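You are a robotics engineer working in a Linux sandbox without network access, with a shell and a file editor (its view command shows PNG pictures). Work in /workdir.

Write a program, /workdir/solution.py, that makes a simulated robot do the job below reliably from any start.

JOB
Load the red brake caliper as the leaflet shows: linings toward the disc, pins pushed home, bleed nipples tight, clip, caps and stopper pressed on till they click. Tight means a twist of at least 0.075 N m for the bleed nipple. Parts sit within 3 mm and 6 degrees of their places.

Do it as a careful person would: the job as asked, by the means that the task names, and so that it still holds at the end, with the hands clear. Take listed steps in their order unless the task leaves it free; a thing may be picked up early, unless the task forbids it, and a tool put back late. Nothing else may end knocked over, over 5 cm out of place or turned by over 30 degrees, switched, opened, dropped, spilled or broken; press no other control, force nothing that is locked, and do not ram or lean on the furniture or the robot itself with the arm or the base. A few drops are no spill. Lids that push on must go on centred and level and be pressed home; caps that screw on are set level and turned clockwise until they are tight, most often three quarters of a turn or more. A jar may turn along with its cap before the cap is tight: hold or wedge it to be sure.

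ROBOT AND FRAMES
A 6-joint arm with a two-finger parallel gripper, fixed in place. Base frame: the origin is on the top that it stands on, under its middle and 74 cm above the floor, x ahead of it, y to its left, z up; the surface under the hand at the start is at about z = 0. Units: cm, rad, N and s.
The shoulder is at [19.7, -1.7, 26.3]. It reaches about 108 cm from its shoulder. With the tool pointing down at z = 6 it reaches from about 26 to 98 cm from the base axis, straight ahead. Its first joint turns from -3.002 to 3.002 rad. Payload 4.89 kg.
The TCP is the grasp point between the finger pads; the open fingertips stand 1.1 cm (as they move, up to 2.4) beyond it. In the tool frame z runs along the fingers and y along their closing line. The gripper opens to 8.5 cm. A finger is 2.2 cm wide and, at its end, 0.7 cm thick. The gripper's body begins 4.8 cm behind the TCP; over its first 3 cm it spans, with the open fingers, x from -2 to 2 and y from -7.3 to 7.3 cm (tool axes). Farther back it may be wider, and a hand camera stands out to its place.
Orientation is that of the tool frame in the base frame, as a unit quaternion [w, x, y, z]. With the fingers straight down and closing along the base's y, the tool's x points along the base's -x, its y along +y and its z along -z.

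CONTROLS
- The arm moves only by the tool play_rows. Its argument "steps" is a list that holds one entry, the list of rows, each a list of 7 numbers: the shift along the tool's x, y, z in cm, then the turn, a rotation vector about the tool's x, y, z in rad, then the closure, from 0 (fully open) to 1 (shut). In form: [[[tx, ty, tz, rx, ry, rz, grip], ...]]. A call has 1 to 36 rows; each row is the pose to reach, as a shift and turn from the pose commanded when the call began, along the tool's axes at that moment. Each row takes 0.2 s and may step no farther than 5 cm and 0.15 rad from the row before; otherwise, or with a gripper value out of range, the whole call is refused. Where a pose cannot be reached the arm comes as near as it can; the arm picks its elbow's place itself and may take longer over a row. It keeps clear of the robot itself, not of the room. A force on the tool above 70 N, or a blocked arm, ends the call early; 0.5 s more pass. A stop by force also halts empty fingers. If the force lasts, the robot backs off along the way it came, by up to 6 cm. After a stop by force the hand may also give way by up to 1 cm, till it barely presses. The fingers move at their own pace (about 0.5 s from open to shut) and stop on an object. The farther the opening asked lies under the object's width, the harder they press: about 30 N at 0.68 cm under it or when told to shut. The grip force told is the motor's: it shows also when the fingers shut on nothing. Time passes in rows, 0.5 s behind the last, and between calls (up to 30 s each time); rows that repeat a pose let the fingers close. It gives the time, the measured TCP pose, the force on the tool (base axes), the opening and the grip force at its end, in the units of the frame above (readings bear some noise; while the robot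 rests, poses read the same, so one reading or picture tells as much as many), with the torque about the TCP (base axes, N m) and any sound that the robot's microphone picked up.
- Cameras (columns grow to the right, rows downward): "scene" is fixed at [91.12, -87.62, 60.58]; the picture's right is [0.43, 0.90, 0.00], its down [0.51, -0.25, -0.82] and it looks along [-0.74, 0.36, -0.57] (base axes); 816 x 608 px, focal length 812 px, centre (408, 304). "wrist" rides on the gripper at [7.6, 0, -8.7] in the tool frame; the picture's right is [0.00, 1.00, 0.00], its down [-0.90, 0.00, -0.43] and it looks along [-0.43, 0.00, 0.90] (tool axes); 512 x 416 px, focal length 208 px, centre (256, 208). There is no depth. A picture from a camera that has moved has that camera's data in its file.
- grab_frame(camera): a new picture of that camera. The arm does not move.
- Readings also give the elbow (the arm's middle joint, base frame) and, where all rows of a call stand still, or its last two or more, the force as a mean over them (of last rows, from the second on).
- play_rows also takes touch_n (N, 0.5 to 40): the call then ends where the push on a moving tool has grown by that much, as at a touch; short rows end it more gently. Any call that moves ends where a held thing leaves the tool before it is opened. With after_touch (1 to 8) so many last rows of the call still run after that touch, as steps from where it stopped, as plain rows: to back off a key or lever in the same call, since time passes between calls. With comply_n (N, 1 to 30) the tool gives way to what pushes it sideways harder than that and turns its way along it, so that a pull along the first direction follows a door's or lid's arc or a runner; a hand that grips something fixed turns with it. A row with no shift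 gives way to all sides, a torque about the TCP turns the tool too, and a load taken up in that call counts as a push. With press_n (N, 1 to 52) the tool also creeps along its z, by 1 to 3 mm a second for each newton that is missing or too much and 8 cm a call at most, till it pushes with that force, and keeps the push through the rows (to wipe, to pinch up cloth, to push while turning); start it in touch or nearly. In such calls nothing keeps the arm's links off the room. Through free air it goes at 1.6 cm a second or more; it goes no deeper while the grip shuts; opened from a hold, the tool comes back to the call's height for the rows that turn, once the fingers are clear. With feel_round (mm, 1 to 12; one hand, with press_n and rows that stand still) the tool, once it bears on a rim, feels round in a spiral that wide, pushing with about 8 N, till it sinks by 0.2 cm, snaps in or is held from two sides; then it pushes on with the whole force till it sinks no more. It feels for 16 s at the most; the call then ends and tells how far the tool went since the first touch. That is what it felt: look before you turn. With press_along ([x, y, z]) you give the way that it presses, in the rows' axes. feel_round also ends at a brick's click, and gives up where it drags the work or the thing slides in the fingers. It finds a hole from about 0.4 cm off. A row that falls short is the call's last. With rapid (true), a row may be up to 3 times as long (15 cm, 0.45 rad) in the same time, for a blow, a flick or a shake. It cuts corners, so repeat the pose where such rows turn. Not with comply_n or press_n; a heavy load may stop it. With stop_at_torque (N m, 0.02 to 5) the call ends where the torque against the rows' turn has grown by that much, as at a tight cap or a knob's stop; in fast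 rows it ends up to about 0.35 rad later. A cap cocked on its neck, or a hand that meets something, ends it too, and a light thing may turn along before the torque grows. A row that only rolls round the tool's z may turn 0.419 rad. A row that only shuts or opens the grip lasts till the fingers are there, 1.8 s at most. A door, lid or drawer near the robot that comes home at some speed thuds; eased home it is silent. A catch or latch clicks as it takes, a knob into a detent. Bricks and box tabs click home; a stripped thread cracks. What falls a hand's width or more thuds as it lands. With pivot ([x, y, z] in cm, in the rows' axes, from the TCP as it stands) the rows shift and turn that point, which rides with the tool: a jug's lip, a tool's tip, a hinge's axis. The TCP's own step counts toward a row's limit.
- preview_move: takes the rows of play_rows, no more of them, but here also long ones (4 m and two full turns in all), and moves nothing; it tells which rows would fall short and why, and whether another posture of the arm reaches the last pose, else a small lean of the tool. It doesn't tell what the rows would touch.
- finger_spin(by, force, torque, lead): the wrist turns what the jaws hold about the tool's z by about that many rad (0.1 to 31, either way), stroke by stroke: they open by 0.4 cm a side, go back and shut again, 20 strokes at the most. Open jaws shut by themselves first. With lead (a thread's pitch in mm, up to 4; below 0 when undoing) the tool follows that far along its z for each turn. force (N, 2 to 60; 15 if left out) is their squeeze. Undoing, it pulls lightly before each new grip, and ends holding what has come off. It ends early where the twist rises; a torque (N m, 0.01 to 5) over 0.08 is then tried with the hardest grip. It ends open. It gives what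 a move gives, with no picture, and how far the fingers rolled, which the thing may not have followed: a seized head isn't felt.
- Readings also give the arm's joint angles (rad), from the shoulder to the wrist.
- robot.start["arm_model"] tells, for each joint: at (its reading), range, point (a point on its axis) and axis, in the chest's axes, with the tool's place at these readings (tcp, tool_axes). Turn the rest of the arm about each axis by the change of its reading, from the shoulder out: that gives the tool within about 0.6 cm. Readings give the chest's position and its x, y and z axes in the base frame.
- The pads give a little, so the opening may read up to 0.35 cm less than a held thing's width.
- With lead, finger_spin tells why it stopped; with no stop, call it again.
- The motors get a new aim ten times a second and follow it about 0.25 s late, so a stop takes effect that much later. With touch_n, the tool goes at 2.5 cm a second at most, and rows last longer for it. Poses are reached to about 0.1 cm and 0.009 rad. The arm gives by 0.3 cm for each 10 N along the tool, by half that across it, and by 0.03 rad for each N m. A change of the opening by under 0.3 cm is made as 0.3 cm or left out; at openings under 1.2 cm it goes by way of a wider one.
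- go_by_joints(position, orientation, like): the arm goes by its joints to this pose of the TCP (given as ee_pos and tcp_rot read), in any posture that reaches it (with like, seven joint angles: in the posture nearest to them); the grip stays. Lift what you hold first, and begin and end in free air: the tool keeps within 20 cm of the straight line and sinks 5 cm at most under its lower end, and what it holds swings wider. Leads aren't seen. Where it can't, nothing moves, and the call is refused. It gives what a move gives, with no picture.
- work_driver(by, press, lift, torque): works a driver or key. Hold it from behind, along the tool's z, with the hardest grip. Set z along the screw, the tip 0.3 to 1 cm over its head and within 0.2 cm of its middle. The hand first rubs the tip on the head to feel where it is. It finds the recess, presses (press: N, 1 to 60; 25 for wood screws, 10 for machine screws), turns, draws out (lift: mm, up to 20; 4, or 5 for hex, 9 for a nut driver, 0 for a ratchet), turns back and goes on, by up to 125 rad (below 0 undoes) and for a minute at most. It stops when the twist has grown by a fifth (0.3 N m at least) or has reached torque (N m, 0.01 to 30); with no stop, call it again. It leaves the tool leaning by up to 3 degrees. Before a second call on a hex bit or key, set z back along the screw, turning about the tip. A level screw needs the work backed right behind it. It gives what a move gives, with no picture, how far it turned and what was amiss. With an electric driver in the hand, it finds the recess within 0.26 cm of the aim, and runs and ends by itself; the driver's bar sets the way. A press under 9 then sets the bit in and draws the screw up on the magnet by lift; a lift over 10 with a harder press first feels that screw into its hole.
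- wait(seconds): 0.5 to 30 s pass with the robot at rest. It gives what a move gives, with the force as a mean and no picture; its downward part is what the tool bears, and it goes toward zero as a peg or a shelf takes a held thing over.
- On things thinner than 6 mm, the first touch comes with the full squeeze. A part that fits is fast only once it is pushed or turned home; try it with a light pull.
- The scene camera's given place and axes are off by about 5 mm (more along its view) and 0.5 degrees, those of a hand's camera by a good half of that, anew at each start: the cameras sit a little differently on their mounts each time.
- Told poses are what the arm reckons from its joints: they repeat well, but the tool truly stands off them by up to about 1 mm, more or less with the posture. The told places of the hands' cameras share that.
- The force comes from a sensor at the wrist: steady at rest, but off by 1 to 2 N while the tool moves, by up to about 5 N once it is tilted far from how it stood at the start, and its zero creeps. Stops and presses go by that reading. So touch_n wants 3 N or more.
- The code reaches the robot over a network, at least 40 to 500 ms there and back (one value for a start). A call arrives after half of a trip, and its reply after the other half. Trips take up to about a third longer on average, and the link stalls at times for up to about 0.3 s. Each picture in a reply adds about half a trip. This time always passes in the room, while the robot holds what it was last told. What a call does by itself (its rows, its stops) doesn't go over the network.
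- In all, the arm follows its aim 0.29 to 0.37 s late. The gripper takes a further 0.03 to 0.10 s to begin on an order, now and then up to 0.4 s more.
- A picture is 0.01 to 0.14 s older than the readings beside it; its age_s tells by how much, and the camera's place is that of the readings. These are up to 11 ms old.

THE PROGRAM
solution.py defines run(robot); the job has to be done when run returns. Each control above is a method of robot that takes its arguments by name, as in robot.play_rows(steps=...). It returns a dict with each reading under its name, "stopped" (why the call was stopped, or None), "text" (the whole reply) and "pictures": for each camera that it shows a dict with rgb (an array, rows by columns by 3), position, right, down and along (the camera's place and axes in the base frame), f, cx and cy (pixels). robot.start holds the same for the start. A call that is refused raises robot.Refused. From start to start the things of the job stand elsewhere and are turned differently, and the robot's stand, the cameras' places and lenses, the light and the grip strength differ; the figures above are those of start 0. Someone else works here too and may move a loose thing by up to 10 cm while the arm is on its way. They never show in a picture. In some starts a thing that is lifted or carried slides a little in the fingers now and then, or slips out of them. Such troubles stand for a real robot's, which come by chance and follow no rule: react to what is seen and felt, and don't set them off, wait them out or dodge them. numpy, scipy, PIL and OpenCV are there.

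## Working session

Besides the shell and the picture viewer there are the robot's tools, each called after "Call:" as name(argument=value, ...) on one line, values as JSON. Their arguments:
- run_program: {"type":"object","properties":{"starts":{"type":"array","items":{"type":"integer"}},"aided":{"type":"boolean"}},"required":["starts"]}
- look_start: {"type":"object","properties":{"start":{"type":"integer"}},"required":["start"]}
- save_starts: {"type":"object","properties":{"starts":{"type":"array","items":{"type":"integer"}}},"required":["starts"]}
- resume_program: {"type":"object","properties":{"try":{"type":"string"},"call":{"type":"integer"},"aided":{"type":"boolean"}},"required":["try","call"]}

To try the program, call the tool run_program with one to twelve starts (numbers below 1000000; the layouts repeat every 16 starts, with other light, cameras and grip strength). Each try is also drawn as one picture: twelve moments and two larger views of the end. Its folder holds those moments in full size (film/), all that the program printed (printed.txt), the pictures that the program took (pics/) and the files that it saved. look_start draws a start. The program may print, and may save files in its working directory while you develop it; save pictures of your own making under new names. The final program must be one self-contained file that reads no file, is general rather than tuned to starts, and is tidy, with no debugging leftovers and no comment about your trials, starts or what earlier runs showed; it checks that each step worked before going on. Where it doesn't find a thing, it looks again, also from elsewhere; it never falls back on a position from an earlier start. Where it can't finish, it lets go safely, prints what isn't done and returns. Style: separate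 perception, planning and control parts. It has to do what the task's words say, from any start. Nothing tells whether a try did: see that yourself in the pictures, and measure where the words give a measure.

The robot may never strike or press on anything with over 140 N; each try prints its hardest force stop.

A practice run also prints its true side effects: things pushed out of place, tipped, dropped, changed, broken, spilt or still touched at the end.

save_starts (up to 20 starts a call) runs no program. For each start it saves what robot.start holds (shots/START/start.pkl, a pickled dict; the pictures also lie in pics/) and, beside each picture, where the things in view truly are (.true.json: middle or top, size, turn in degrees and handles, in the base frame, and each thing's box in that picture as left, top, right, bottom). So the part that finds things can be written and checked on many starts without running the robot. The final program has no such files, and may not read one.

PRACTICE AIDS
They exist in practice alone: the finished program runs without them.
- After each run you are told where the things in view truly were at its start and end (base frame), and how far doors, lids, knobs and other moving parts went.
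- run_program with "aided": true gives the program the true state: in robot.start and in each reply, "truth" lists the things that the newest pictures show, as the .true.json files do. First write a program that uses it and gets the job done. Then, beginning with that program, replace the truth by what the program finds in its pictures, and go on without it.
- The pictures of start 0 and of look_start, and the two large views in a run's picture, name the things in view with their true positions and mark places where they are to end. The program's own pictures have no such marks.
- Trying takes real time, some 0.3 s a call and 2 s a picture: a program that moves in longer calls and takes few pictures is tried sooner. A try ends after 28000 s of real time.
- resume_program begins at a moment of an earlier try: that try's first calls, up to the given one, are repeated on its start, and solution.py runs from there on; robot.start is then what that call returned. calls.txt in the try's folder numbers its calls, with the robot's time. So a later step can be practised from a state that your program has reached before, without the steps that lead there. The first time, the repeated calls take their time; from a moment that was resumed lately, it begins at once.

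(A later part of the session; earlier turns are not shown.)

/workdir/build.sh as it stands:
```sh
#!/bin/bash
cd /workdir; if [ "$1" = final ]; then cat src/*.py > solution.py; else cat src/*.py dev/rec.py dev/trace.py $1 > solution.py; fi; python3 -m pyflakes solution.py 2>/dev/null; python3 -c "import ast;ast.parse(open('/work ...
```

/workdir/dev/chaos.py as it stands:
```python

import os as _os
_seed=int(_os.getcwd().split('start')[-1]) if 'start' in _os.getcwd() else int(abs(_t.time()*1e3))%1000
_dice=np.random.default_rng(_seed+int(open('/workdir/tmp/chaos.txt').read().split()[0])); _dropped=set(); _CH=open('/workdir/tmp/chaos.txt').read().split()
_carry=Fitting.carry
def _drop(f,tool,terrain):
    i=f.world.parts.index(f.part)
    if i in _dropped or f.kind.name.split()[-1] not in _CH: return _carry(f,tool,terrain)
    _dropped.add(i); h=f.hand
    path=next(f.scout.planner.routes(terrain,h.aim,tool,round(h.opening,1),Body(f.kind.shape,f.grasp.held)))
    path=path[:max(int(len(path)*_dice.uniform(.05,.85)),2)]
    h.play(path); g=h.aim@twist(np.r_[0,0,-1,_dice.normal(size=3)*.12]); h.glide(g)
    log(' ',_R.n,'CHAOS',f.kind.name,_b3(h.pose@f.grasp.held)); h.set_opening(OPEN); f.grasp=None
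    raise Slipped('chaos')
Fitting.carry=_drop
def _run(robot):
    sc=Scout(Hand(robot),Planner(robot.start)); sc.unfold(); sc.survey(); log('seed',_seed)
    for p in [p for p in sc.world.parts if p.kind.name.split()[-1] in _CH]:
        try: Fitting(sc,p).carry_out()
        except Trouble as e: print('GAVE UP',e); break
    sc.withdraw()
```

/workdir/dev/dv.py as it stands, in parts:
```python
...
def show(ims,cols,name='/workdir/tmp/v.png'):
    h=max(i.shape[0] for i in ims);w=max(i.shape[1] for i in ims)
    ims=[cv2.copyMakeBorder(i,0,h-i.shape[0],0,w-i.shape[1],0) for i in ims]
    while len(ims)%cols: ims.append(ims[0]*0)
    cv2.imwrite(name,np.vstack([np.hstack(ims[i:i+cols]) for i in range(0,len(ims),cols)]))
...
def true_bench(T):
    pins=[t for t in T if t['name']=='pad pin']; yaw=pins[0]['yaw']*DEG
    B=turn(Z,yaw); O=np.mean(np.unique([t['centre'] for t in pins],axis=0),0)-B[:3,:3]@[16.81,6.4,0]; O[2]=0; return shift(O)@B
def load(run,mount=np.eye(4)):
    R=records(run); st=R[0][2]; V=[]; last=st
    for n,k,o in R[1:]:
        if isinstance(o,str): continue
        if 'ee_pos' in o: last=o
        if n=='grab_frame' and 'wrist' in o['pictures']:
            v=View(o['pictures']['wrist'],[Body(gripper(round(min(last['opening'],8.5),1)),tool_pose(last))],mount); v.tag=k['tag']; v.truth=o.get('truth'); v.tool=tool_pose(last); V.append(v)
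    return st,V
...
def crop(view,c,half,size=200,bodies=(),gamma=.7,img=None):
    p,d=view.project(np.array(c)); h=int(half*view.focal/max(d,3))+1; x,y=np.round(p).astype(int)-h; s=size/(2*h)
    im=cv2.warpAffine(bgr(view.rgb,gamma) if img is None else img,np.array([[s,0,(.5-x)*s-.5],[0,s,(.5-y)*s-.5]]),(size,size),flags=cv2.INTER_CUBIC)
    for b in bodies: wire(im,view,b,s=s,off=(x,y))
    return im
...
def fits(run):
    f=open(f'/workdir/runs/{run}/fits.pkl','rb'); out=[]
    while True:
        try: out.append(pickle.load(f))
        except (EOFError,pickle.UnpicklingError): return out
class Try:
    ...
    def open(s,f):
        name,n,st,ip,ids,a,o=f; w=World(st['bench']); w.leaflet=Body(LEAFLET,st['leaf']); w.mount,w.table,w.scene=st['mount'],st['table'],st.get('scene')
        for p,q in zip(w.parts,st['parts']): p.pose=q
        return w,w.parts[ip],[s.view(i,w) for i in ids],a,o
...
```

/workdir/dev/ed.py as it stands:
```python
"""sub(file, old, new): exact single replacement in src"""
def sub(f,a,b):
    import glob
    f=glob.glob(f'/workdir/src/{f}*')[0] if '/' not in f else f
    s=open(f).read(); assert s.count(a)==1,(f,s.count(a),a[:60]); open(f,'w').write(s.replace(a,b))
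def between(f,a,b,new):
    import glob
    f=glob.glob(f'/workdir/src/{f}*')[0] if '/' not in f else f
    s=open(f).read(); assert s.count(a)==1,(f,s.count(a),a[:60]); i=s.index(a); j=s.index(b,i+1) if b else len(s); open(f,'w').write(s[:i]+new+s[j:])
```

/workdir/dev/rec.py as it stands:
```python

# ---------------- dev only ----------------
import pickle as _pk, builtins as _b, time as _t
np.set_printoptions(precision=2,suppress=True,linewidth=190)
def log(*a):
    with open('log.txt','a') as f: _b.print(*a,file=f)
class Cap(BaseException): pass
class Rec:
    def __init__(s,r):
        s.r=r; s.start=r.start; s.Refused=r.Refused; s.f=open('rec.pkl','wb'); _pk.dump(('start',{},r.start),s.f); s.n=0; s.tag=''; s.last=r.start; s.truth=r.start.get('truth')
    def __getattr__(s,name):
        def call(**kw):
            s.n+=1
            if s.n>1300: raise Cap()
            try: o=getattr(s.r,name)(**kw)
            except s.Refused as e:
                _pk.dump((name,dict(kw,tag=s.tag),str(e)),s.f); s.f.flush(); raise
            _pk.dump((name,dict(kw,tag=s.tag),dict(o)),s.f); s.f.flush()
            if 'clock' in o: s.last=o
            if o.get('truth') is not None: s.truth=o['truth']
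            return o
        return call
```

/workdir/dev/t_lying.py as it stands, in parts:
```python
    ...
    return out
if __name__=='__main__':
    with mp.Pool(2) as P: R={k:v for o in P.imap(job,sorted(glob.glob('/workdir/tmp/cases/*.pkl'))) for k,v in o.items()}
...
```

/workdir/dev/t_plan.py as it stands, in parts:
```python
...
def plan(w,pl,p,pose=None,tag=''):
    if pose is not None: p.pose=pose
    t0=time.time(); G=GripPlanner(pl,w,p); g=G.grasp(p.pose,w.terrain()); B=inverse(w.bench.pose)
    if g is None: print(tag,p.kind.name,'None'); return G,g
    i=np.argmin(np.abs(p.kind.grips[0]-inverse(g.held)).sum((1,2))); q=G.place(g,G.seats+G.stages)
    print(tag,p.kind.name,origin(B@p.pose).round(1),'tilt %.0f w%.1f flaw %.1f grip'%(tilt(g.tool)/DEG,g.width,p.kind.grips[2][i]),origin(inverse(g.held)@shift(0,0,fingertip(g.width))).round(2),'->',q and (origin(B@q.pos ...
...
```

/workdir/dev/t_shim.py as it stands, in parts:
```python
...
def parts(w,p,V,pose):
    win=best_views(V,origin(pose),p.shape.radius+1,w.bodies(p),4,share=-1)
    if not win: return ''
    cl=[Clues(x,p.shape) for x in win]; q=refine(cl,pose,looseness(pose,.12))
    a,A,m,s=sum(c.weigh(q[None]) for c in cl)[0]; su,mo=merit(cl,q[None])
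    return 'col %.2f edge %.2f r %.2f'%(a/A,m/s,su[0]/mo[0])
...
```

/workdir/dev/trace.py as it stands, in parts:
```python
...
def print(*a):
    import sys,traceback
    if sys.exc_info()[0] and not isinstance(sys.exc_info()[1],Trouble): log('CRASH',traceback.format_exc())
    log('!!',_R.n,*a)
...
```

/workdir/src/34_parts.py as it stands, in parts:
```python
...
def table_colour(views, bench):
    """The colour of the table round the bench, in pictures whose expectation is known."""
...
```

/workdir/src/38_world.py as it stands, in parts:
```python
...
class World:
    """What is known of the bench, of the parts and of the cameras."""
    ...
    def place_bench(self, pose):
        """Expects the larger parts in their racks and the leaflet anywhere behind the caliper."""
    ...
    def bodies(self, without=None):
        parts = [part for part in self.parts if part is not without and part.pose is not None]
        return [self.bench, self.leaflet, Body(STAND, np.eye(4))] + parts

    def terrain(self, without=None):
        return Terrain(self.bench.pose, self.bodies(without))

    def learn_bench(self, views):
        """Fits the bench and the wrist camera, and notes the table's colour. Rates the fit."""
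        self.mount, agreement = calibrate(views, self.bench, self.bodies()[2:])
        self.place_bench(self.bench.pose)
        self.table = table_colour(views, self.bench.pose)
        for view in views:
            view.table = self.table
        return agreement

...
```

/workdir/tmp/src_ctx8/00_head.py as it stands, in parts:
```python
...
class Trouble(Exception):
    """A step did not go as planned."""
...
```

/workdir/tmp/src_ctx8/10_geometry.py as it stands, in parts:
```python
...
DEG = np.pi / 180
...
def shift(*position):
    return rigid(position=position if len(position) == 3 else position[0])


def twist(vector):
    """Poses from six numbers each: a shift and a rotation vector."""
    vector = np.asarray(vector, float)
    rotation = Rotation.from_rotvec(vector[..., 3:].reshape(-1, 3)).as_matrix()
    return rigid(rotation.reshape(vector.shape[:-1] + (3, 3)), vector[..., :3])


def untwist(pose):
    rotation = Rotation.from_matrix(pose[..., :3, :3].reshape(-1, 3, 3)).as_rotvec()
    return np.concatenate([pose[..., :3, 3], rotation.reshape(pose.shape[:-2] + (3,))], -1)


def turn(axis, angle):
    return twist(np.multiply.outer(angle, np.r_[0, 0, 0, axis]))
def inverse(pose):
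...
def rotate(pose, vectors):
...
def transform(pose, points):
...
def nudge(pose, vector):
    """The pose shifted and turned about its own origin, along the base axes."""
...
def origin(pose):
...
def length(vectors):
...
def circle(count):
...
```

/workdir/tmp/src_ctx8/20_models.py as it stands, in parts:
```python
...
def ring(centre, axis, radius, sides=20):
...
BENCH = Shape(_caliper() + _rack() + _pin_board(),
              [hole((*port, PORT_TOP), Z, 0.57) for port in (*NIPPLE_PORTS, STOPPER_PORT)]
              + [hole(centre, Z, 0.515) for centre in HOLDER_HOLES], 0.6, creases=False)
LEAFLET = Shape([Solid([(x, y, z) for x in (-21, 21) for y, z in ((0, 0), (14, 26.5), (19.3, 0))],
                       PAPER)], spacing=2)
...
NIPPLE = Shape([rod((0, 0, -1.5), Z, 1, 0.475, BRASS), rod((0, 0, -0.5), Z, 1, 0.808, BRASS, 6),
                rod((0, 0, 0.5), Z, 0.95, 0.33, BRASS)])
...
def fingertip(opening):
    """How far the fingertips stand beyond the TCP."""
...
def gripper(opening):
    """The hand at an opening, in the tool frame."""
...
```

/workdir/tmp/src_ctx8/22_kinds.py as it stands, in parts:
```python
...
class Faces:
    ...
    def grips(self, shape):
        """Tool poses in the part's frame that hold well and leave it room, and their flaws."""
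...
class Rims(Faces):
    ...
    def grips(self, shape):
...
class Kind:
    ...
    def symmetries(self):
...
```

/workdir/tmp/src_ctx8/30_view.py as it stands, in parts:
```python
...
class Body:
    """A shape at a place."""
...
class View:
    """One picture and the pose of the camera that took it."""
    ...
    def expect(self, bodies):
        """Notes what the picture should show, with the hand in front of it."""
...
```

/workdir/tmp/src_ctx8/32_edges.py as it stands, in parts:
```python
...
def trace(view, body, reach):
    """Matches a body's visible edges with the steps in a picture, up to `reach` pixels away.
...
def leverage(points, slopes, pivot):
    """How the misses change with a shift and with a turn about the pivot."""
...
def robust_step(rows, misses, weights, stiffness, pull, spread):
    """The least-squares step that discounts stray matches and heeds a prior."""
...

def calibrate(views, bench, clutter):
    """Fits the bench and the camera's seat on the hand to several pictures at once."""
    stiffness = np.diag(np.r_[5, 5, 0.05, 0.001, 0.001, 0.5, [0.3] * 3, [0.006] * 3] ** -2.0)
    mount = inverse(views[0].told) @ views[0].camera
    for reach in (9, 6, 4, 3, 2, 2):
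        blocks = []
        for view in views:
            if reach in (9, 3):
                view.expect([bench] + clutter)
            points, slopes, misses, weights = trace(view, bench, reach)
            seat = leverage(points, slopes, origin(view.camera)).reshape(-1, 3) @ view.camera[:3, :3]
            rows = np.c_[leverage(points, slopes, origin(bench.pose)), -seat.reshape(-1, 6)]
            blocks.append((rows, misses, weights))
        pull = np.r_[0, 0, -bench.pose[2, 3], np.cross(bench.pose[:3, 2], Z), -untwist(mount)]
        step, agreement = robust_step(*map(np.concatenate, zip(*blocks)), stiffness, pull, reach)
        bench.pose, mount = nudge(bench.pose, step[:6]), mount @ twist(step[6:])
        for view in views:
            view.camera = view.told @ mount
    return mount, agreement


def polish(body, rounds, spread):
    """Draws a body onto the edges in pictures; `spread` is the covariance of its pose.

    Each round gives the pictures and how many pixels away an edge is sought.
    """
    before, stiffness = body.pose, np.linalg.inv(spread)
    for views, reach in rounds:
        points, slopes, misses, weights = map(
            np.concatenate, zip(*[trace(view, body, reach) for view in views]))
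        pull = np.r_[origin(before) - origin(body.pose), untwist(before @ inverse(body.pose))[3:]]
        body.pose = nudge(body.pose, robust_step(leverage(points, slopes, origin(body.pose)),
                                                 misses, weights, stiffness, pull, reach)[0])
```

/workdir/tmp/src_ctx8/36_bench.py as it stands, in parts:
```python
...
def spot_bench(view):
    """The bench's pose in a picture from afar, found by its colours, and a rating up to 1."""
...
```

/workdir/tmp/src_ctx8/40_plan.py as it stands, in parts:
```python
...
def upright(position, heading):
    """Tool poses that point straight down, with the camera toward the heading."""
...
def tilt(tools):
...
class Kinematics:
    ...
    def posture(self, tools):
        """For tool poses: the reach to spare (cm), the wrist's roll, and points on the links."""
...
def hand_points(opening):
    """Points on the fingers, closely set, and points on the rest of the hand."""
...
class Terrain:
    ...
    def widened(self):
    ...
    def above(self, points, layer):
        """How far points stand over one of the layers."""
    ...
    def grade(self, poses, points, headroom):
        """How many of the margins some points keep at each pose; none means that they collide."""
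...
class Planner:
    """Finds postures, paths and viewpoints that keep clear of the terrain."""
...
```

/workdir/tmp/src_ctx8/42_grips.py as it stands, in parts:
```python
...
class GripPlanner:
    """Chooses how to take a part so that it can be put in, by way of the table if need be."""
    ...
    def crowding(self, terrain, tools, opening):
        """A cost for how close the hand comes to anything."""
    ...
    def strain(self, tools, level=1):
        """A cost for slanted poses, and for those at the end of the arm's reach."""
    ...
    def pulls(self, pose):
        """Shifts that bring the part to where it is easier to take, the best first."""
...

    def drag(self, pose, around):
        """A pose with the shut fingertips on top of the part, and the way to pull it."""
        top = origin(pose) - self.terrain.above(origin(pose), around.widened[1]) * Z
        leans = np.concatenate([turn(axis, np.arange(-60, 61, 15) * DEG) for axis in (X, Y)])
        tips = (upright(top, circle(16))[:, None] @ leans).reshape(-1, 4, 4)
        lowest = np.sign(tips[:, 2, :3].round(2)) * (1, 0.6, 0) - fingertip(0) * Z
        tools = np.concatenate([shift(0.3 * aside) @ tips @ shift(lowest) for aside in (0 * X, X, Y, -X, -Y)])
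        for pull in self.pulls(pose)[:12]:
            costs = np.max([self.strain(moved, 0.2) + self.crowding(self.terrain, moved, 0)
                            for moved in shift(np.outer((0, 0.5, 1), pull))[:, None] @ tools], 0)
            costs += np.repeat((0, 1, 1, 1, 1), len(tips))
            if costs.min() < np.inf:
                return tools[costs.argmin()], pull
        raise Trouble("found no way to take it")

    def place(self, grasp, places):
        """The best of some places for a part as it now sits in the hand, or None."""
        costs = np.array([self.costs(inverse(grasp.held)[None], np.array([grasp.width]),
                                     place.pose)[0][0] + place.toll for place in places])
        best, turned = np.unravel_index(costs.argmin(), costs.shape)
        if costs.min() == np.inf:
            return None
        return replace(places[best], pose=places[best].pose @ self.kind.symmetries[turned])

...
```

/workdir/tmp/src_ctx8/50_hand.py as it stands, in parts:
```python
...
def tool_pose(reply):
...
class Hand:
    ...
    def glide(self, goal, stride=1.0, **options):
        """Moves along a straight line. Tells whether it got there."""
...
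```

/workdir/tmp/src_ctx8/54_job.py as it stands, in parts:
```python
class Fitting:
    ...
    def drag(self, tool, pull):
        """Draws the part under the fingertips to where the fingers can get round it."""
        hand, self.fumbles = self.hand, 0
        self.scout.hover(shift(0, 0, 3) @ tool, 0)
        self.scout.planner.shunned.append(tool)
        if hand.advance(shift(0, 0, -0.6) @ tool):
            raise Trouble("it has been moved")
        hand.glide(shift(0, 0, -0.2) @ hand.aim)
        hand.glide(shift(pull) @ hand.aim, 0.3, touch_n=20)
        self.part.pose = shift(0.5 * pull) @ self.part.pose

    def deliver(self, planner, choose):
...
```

View /workdir/tmp/v.png

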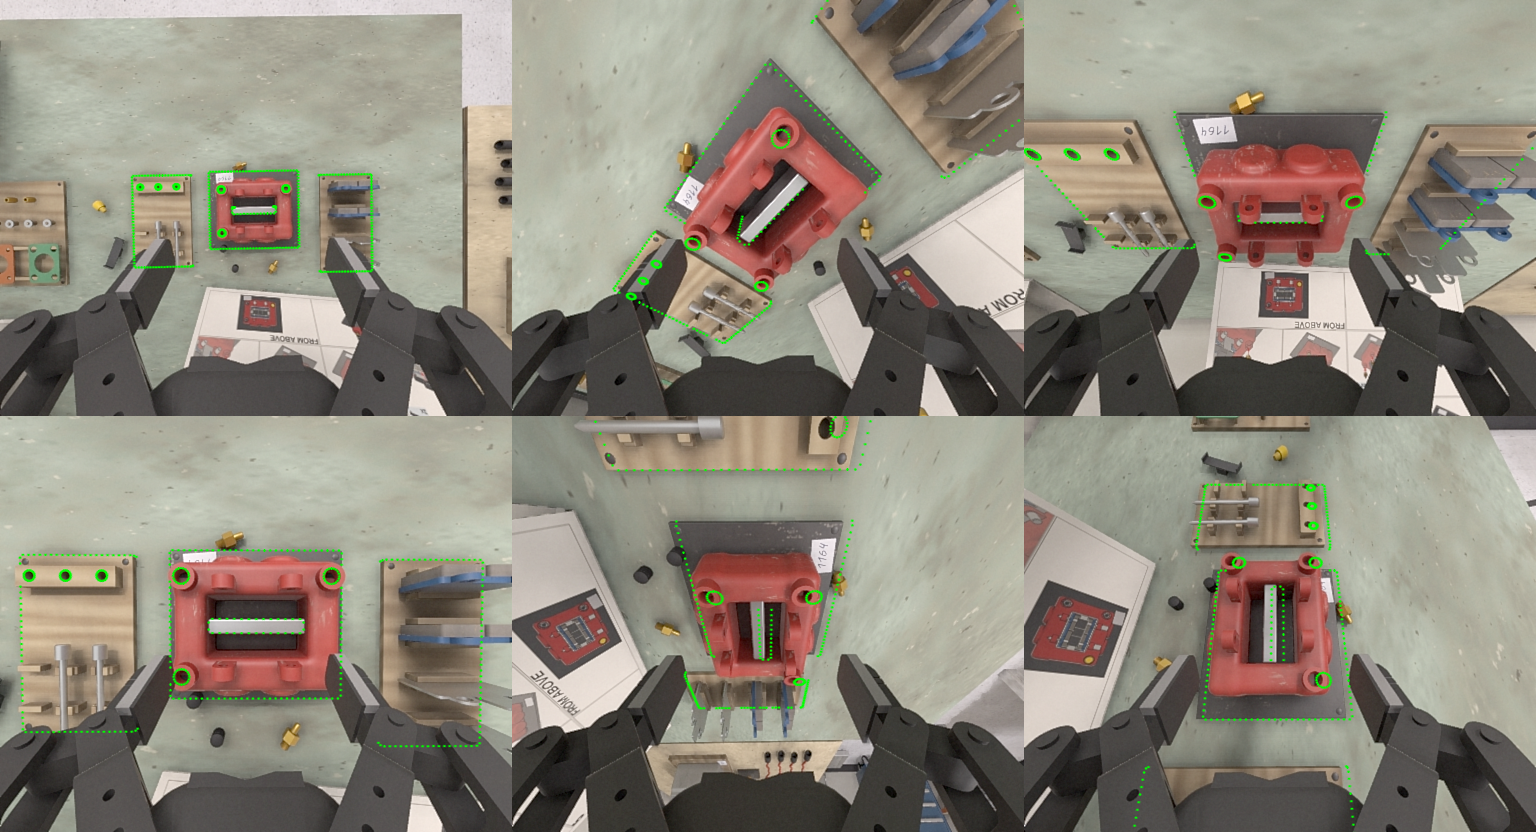

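```bash
cd /workdir/dev; cat > mk_cal.py <<'E'
from dv import *
os.makedirs('/workdir/tmp/cals',exist_ok=True)
for d in sorted(sum([glob.glob(f'/workdir/runs/{k}_*') for k in sys.argv[1:]],[])):
    f=open(d+'/rec.pkl','rb'); st=pickle.load(f)[2]; last=st; V=[]; scene=None
    line=open(d+'/log.txt').readline()
    if not line.startswith('bench'): continue
    n=int(line.split('agree')[1].split()[1])
    while len(V)<n:
        nm,k,o=pickle.load(f)
        if isinstance(o,str): continue
        if 'ee_pos' in o: last=o
        if nm=='grab_frame' and 'wrist' in o['pictures']: V.append((o['pictures']['wrist'],tool_pose(last)))
    tr=st.get('truth'); pickle.dump((V,true_bench(tr) if tr else None),open(f'/workdir/tmp/cals/{os.path.basename(d)}.pkl','wb'))
E
python3 mk_cal.py 021 026 028 030 031; ls ../tmp/cals | wc -l
cat > t_cal2.py <<'E'
from dv import *
import multiprocessing as mp
cv2.setNumThreads(1)
def job(fn):
    P,TB=pickle.load(open(fn,'rb')); out=[]; dice=np.random.default_rng(1)
    for k in range(int(sys.argv[1])):
        V=[View(pc,[Body(gripper(8.5),tool)]) for pc,tool in P]
        pose,r=spot_bench(V[0]); e0=untwist(inverse(TB)@pose)[[0,1,5]] if TB is not None else np.zeros(3)
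        if k: pose=pose@twist(dice.normal(size=6)*(.5,.5,0,0,0,.015))
        w=World(pose); t=time.time(); a=w.learn_bench(V[1:]+V[:1]); out.append((a,w.bench.pose,untwist(w.mount),time.time()-t))
    best=max(out,key=lambda o:o[0]); ref=TB if TB is not None else best[1]
    return os.path.basename(fn)[:-4].replace('_start',':'),e0,[o[0] for o in out],[length(origin(o[1]-ref)) for o in out],out[0][3]
if __name__=='__main__':
    with mp.Pool(2) as Pl: R=Pl.map(job,sorted(glob.glob('/workdir/tmp/cals/*.pkl')))
    for k,e0,a,e,t in R:
        if max(e)>.2 or min(a)<.5: print(k,e0.round(2),np.round(a,2),np.round(e,2))
    E=np.array([r[3] for r in R]); print('first bad',(E[:,0]>.2).sum(),'all bad',(E>.2).sum(),E.size,'median',np.median(E),'t',np.mean([r[4] for r in R]),'init sd',np.std([r[1] for r in R],0),np.mean([r[1] for r in R],0))
E
export OMP_NUM_THREADS=1 OPENBLAS_NUM_THREADS=1; time python3 t_cal2.py 4
```

```text
52
021:11 [ 0.02 -0.24  0.  ] [0.47 0.47 0.47 0.47] [0.05 0.05 0.05 0.05]
021:3 [0.34 0.35 0.02] [0.61 0.4  0.61 0.61] [0.08 0.15 0.08 0.08]
026:11 [-0.04 -0.25  0.  ] [0.46 0.46 0.46 0.46] [0.05 0.05 0.05 0.05]
026:15 [-0.07  0.66 -0.  ] [0.56 0.41 0.41 0.56] [0.14 0.55 0.28 0.14]
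028:3 [0.39 0.33 0.02] [0.61 0.46 0.61 0.61] [0.07 0.14 0.07 0.07]
030:3 [0.4  0.34 0.02] [0.62 0.48 0.62 0.62] [0.07 0.25 0.07 0.07]
031:102 [ 0.07 -0.52  0.01] [0.47 0.47 0.47 0.46] [0.05 0.05 0.05 0.06]
031:104 [-0.53  6.73 -3.08] [0.24 0.24 0.22 0.23] [6.79 6.36 6.78 7.04]
031:109 [ 0.54 -0.5   0.  ] [0.42 0.67 0.67 0.38] [0.6  0.1  0.1  0.64]
first bad 2 all bad 9 208 median 0.09614029684310765 t 0.5096545265271113 init sd [0.262 0.967 0.424] [-0.132  0.055 -0.056]
real	2m18.789s
user	4m12.245s
sys	0m7.822s
```

```bash
cd /workdir/dev; rm ../tmp/cals/031_start104.pkl; cat > _e.py <<'E'
from ed import *
between('32','def calibrate(','def polish(','''def calibrate(views, pose, clutter):
    """Fits the bench and the camera's seat on the hand to several pictures at once.

    Gives both, and the share of the edges that agree with them.
    """
    stiffness = np.diag(np.r_[5, 5, 0.05, 0.001, 0.001, 0.5, [0.3] * 3, [0.006] * 3] ** -2.0)
    bench, mount = Body(BENCH, pose), np.eye(4)
    for reach in (13, 9, 6, 4, 3, 2, 2):
        blocks = []
        for view in views:
            view.camera = view.told @ mount
            if reach in (13, 3):
                view.expect([bench] + clutter)
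            points, slopes, misses, weights = trace(view, bench, reach)
            seat = leverage(points, slopes, origin(view.camera)).reshape(-1, 3) @ view.camera[:3, :3]
            rows = np.c_[leverage(points, slopes, origin(bench.pose)), -seat.reshape(-1, 6)]
            blocks.append((rows, misses, weights))
        pull = np.r_[0, 0, -bench.pose[2, 3], np.cross(bench.pose[:3, 2], Z), -untwist(mount)]
        step, agreement = robust_step(*map(np.concatenate, zip(*blocks)), stiffness, pull, reach)
        bench.pose, mount = nudge(bench.pose, step[:6]), mount @ twist(step[6:])
    return bench.pose, mount, agreement


''')
sub('38','''        self.mount, agreement = calibrate(views, self.bench, self.bodies()[2:])
        self.place_bench(self.bench.pose)
        self.table = table_colour(views, self.bench.pose)
        for view in views:
            view.table = self.table
''','''        guesses = self.bench.pose @ shift(np.r_[[0 * X], ring(0 * X, Z, 0.9, 6)])
        pose, self.mount, agreement = max((calibrate(views, guess, self.bodies()[2:])
                                           for guess in guesses), key=lambda fit: fit[2])
        self.place_bench(pose)
        for view in views:
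            view.camera = view.told @ self.mount
        self.table = table_colour([view.expect(self.bodies()) for view in views], pose)
        for view in views:
            view.table = self.table
''')
E
python3 _e.py; export OMP_NUM_THREADS=1 OPENBLAS_NUM_THREADS=1; sed -i 's/dice.normal(size=6)\*(.5,.5,0,0,0,.015)/dice.normal(size=6)*(.7,.7,0,0,0,.02)/' t_cal2.py; time python3 t_cal2.py 3
```

```text
021:11 [ 0.02 -0.24  0.  ] [0.47 0.47 0.47] [0.05 0.05 0.05]
026:11 [-0.04 -0.25  0.  ] [0.46 0.46 0.46] [0.05 0.05 0.05]
031:102 [ 0.07 -0.52  0.01] [0.47 0.47 0.47] [0.05 0.05 0.05]
first bad 0 all bad 0 153 median 0.09481472579162158 t 4.02676921264798 init sd [0.258 0.251 0.011] [-0.124 -0.076  0.004]
real	6m42.400s
user	12m3.414s
sys	0m0.786s
```

```bash
cd /workdir/dev; cat t_plan.py; cat > _t.py <<'E'
from dv import *
f=open('/workdir/runs/031_start107/rec.pkl','rb'); st=pickle.load(f)[2]
F=fits('031_start107'); name,n,s,ip,ids,a,o=next(x for x in F if x[1]==373)
w=World(s['bench']); w.leaflet=Body(LEAFLET,s['leaf'])
for p,q in zip(w.parts,s['parts']): p.pose=q
p=w.parts[ip]; p.pose=o[0]; P=Planner(st); G=GripPlanner(P,w,p); B=inverse(w.bench.pose)
pickle.dump((st,s,ip,o),open('/workdir/tmp/c107.pkl','wb'))
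pose=p.pose@turn(Z,np.arctan2(p.pose[2,1],p.pose[2,0])); tools=(pose@G.kind.symmetries@G.grips[:,None]); W=np.repeat(G.widths[:,None],24,1); around=w.terrain()
fair=(tilt(tools)<66*DEG)&(np.abs(tools[...,2,1])<.6)
for width in np.unique(W):
    t=tools[fair&(W==width)]; st_=G.strain(t); close,wide=hand_points(round(width+.7,2))
    f=around.grade(t,close,.07); b=around.grade(t,wide,.35); c2=G.crowding(G.terrain,t,width)
    print(width,len(t),'strain ok',(st_<np.inf).sum(),'fingers ok',(f>0).sum(),'body ok',(b>0).sum(),'f&b',((f>0)&(b>0)).sum(),'all',((f>0)&(b>0)&(st_<np.inf)).sum(),'closed',((f>0)&(b>0)&(st_<np.inf)&(c2<np.inf)).sum())
    k=np.nonzero((f>0)&(st_<np.inf))[0]
    for i in k[::len(k)//5+1]:
        pts=transform(t[i],wide); h=around.above(pts,around.height); print('   ',(B@t[i])[:3,3].round(1),(B@t[i])[:3,2].round(2),'worst %.1f'%h.min(),transform(B,pts)[h.argmin()].round(1),wide[h.argmin()].round(1))
E
python3 _t.py
```

```text
from dv import *
def setw(run,n):
    T=Try(run); w,p,V,a,o=T.case(n,'fit_lying'); return T,w,p,Planner(T.R[0][2])
def plan(w,pl,p,pose=None,tag=''):
    if pose is not None: p.pose=pose
    t0=time.time(); G=GripPlanner(pl,w,p); g=G.grasp(p.pose,w.terrain()); B=inverse(w.bench.pose)
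    if g is None: print(tag,p.kind.name,'None'); return G,g
    i=np.argmin(np.abs(p.kind.grips[0]-inverse(g.held)).sum((1,2))); q=G.place(g,G.seats+G.stages)
    print(tag,p.kind.name,origin(B@p.pose).round(1),'tilt %.0f w%.1f flaw %.1f grip'%(tilt(g.tool)/DEG,g.width,p.kind.grips[2][i]),origin(inverse(g.held)@shift(0,0,fingertip(g.width))).round(2),'->',q and (origin(B@q.pose).round(1).tolist(),q.gap,'tilt %.0f'%(tilt(q.pose@inverse(g.held))/DEG)),'%.0fs'%(time.time()-t0)); return G,g
if __name__=='__main__':
  for a in sys.argv[1:]:
    run,*ns=a.split(':'); T=Try(run); pl=Planner(T.R[0][2])
    for n in ns:
        w,p,V,_,o=T.case(int(n),'fit_lying'); plan(w,pl,p,w.fit_lying(p,V)[0],n)
0.66 130 strain ok 97 fingers ok 0 body ok 8 f&b 0 all 0 closed 0
0.95 260 strain ok 139 fingers ok 0 body ok 33 f&b 0 all 0 closed 0
1.6 3670 strain ok 1896 fingers ok 0 body ok 121 f&b 0 all 0 closed 0
2.95 756 strain ok 336 fingers ok 6 body ok 54 f&b 0 all 0 closed 0
    [2.2 7.5 3.4] [-0. -0. -1.] worst -1.3 [4.2 4.9 4.9] [-2.   2.6 -1.5]
    [2.2 7.5 3.1] [-0. -0. -1.] worst -1.6 [4.2 4.9 4.6] [-2.   2.6 -1.5]
    [2.2 7.5 3.3] [-0. -0. -1.] worst -1.4 [4.2 4.9 4.8] [ 2.  -2.6 -1.5]
```

```bash
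cd /workdir/dev; cat > _t.py <<'E'
from dv import *
st,s,ip,o=pickle.load(open('/workdir/tmp/c107.pkl','rb'))
f=open('/workdir/runs/031_start107/rec.pkl','rb'); R=[pickle.load(f) for _ in range(384)]
w=World(s['bench']); w.leaflet=Body(LEAFLET,s['leaf']); w.mount,w.table=s['mount'],s['table']
for p,q in zip(w.parts,s['parts']): p.pose=q
B=inverse(w.bench.pose)
for i in range(374,381):
    n,k,r=R[i]; print(i,n,(B@tool_pose(r))[:3,3].round(2),np.round(r['ft_force'],1),np.round(r['ft_torque'],2),str(r['stopped'])[:70],r['opening'])
t=tool_pose(R[377][2]); print((B@t).round(2)); P=Planner(st); print(transform(B,P.arm.posture(t)[2]).round(1), untwist(B@w.leaflet.pose))
T=w.terrain(); close,wide=hand_points(0); pts=transform(t,np.r_[close,wide])
for lay in T.widened:
    h=T.above(pts,lay); print('%.2f'%h.min(),transform(B,pts)[h.argmin()].round(1),np.r_[close,wide][h.argmin()].round(1))
ims=[]
for i in (369,371,373):
    r=R[i][2]; v=View(r['pictures']['wrist'],[],w.mount); ims.append(crop(v,origin(o[0]),7,400,[w.bench,Body(NIPPLE,o[0])]))
show(ims,3)
E
python3 _t.py
```

```text
374 play_rows [ 9.9  11.98  5.36] [0.2 1.6 0. ] [-0.24  0.05  0.01] None 0.0
375 play_rows [2.04 7.11 7.6 ] [0.7 1.9 0.3] [-0.25  0.07  0.09] None 0.0
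376 play_rows [2.05 7.11 6.94] [1.2 2.  1.1] [-0.24  0.08  0.07] stopped in row 7: the force on the tool changed by as much as was aske 0.0
377 play_rows [2.05 7.12 6.93] [-0.2  0.   7.8] [-0.27  0.2   0.09] None 0.0
378 play_rows [2.04 7.14 6.93] [1.  1.7 1.1] [-0.22  0.07  0.07] None 0.0
379 play_rows [2.04 7.14 6.92] [0.2 0.9 5.5] [-0.29  0.16  0.1 ] None 0.0
380 play_rows [3.21 9.96 6.72] [0.5 2.4 0.2] [-0.36  0.07  0.09] None 0.0
[[-1.   -0.01 -0.    2.05]
 [-0.01  0.96 -0.26  7.12]
 [ 0.   -0.26 -0.96  6.93]
 [ 0.    0.    0.    1.  ]]
[[ 2.  12.2 25.5]
 [ 2.  13.5 30.3]
 [ 9.6  7.1 32. ]
 [13.9 12.2 32. ]
 [18.2 17.4 32. ]] [-6.476 16.273  0.    -0.    -0.    -0.141]
2.37 [1.6 7.1 4.4] [0.4 0.6 2.4]
0.97 [1.9 5.8 6.4] [ 0.1 -1.2  0.8]
-0.72 [2.1 5.8 4.8] [ 0.  -0.7  2.4]
-0.80 [2.1 6.1 4.7] [-0.1 -0.4  2.4]
-1.45 [1.6 5.9 4.8] [ 0.4 -0.6  2.4]
-1.58 [3.1 6.4 4.6] [-1.  -0.1  2.4]
```

View /workdir/tmp/v.png

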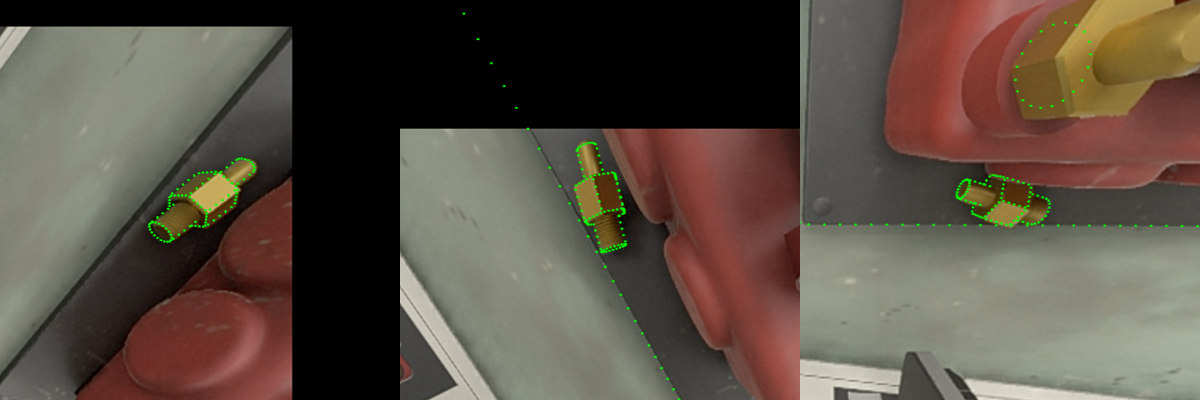

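```bash
cd /workdir/dev; cat > _e.py <<'E'
from ed import *
between('42','    def drag(self, pose, around):','    def place(','''    def drag(self, pose, around):
        """A pose with the shut fingertips on top of the part, and the way to pull it."""
        top = origin(pose) - self.terrain.above(origin(pose), around.widened[1]) * Z
        leans = np.concatenate([turn(axis, np.arange(-60, 61, 15) * DEG) for axis in (X, Y)])
        tips = (upright(top, circle(16))[:, None] @ leans).reshape(-1, 4, 4)
        contacts = np.array(list(itertools.product((-0.9, 0, 0.9), (-0.5, 0, 0.5), [fingertip(0)])))
        heights = tips[:, 2, :3] @ contacts.T
        tip, contact = np.nonzero(heights < heights.min(1, keepdims=True) + 0.01)
        tools = tips[tip] @ shift(-contacts[contact])
        plans = []
        for rank, pull in enumerate(self.pulls(pose)[:12]):
            costs = np.max([self.strain(moved, 0.2) + 1.5 * self.crowding(self.terrain, moved, 0)
                            for moved in shift(np.outer((0, 0.5, 1), pull))[:, None] @ tools], 0)
            costs += 0.7 * rank + length(contacts[contact, :2])
            plans.append((costs.min(), tools[costs.argmin()], pull))
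        cost, tool, pull = min(plans, key=lambda plan: plan[0])
        if cost == np.inf:
            raise Trouble("found no way to take it")
        return tool, pull

''')
sub('54','''            raise Trouble("it has been moved")
        hand.glide(shift(0, 0, -0.2) @ hand.aim)
''','''            raise Trouble("it has been moved")
        if hand.pose[2, 3] > tool[2, 3] + 0.8:
            raise Trouble("the hand met something")
        hand.glide(shift(0, 0, -0.2) @ hand.aim)
''')
E
python3 _e.py; cat > _t.py <<'E'
from dv import *
st,s,ip,o=pickle.load(open('/workdir/tmp/c107.pkl','rb'))
w=World(s['bench']); w.leaflet=Body(LEAFLET,s['leaf'])
for p,q in zip(w.parts,s['parts']): p.pose=q
p=w.parts[ip]; p.pose=o[0]; P=Planner(st); G=GripPlanner(P,w,p); B=inverse(w.bench.pose)
for k in range(3):
    t0=time.time(); t,pull=G.drag(p.pose,w.terrain()); print((B@t)[:3].round(2).T.tolist(),rotate(B,pull),G.crowding(G.terrain,t[None],0),'%.1fs'%(time.time()-t0)); P.shunned.append(t)
E
python3 _t.py; cat resume.py; sed -n '366,369p' ../runs/031_start107/calls.txt | cut -c1-100
```

```text
[[0.0, -1.0, 0.0], [-1.0, -0.0, 0.0], [-0.0, -0.0, -1.0], [2.04, 7.65, 4.53]] [ 0.     3.101 -0.   ] [1.2] 3.9s
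[[-0.0, 1.0, -0.0], [0.97, 0.0, 0.26], [0.26, 0.0, -0.97], [1.9, 7.65, 4.57]] [ 0.     3.101 -0.   ] [1.2] 3.9s
[[0.39, -0.92, 0.0], [-0.8, -0.33, 0.5], [-0.46, -0.19, -0.87], [2.41, 7.88, 4.45]] [ 0.     3.101 -0.   ] [0.6] 4.3s

def _load(p):
    f=open(p,'rb'); out=[]
    while True:
        try: out.append(_pk.load(f))
        except (EOFError,_pk.UnpicklingError): return out
def _resume(robot):
    global _W,_TB
    run,n=open('/workdir/tmp/resume.txt').read().split()[:2]; n=int(n)
    st=_pk.load(open(f'/workdir/runs/{run}/rec.pkl','rb'))[2]; F=_load(f'/workdir/runs/{run}/fits.pkl')
    f=[f for f in F if f[1]<=n][-1]; s=f[2]
    sc=Scout(Hand(robot),Planner(st)); w=sc.world=World(s['bench']); w.leaflet=Body(LEAFLET,s['leaf']); w.mount,w.table=s['mount'],s['table']
    w.overview=View(st['pictures']['scene'],mount=s['scene'][0],table=s['scene'][1])
    for p,q in zip(w.parts,s['parts']): p.pose=q
    if f[0]=='fit_lying': w.parts[f[3]].pose=f[6][0]
    t=_R.start; _R.start=st; _learned(w,0,[]); _R.start=t
    _job(sc,f[3])
def _job(sc,i):
    for p in sc.world.parts[i:i+int((open('/workdir/tmp/resume.txt').read().split()+[1])[2])]:
        try: Fitting(sc,p).carry_out()
        except Trouble as e: print('GAVE UP',e); break
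    sc.withdraw()
_run=_resume
366 810.8 s play_rows
367 811.1 s grab_frame
368 815.1 s play_rows
369 815.4 s grab_frame
```

```bash
cd /workdir; sed -i "s/for p in \[p for p in sc.world.parts if p.kind.name.split()\[-1\] in _CH\]:/for p in [p for p in sc.world.parts if p.kind.name.split()[-1] in _CH or 'all' in _CH]:/" dev/chaos.py; sed -i 's/s.n>1300/s.n>1800/' dev/rec.py; echo "101 nipple cap stopper all" > tmp/chaos.txt; ./build.sh dev/chaos.py
```

```text
(no output)
```

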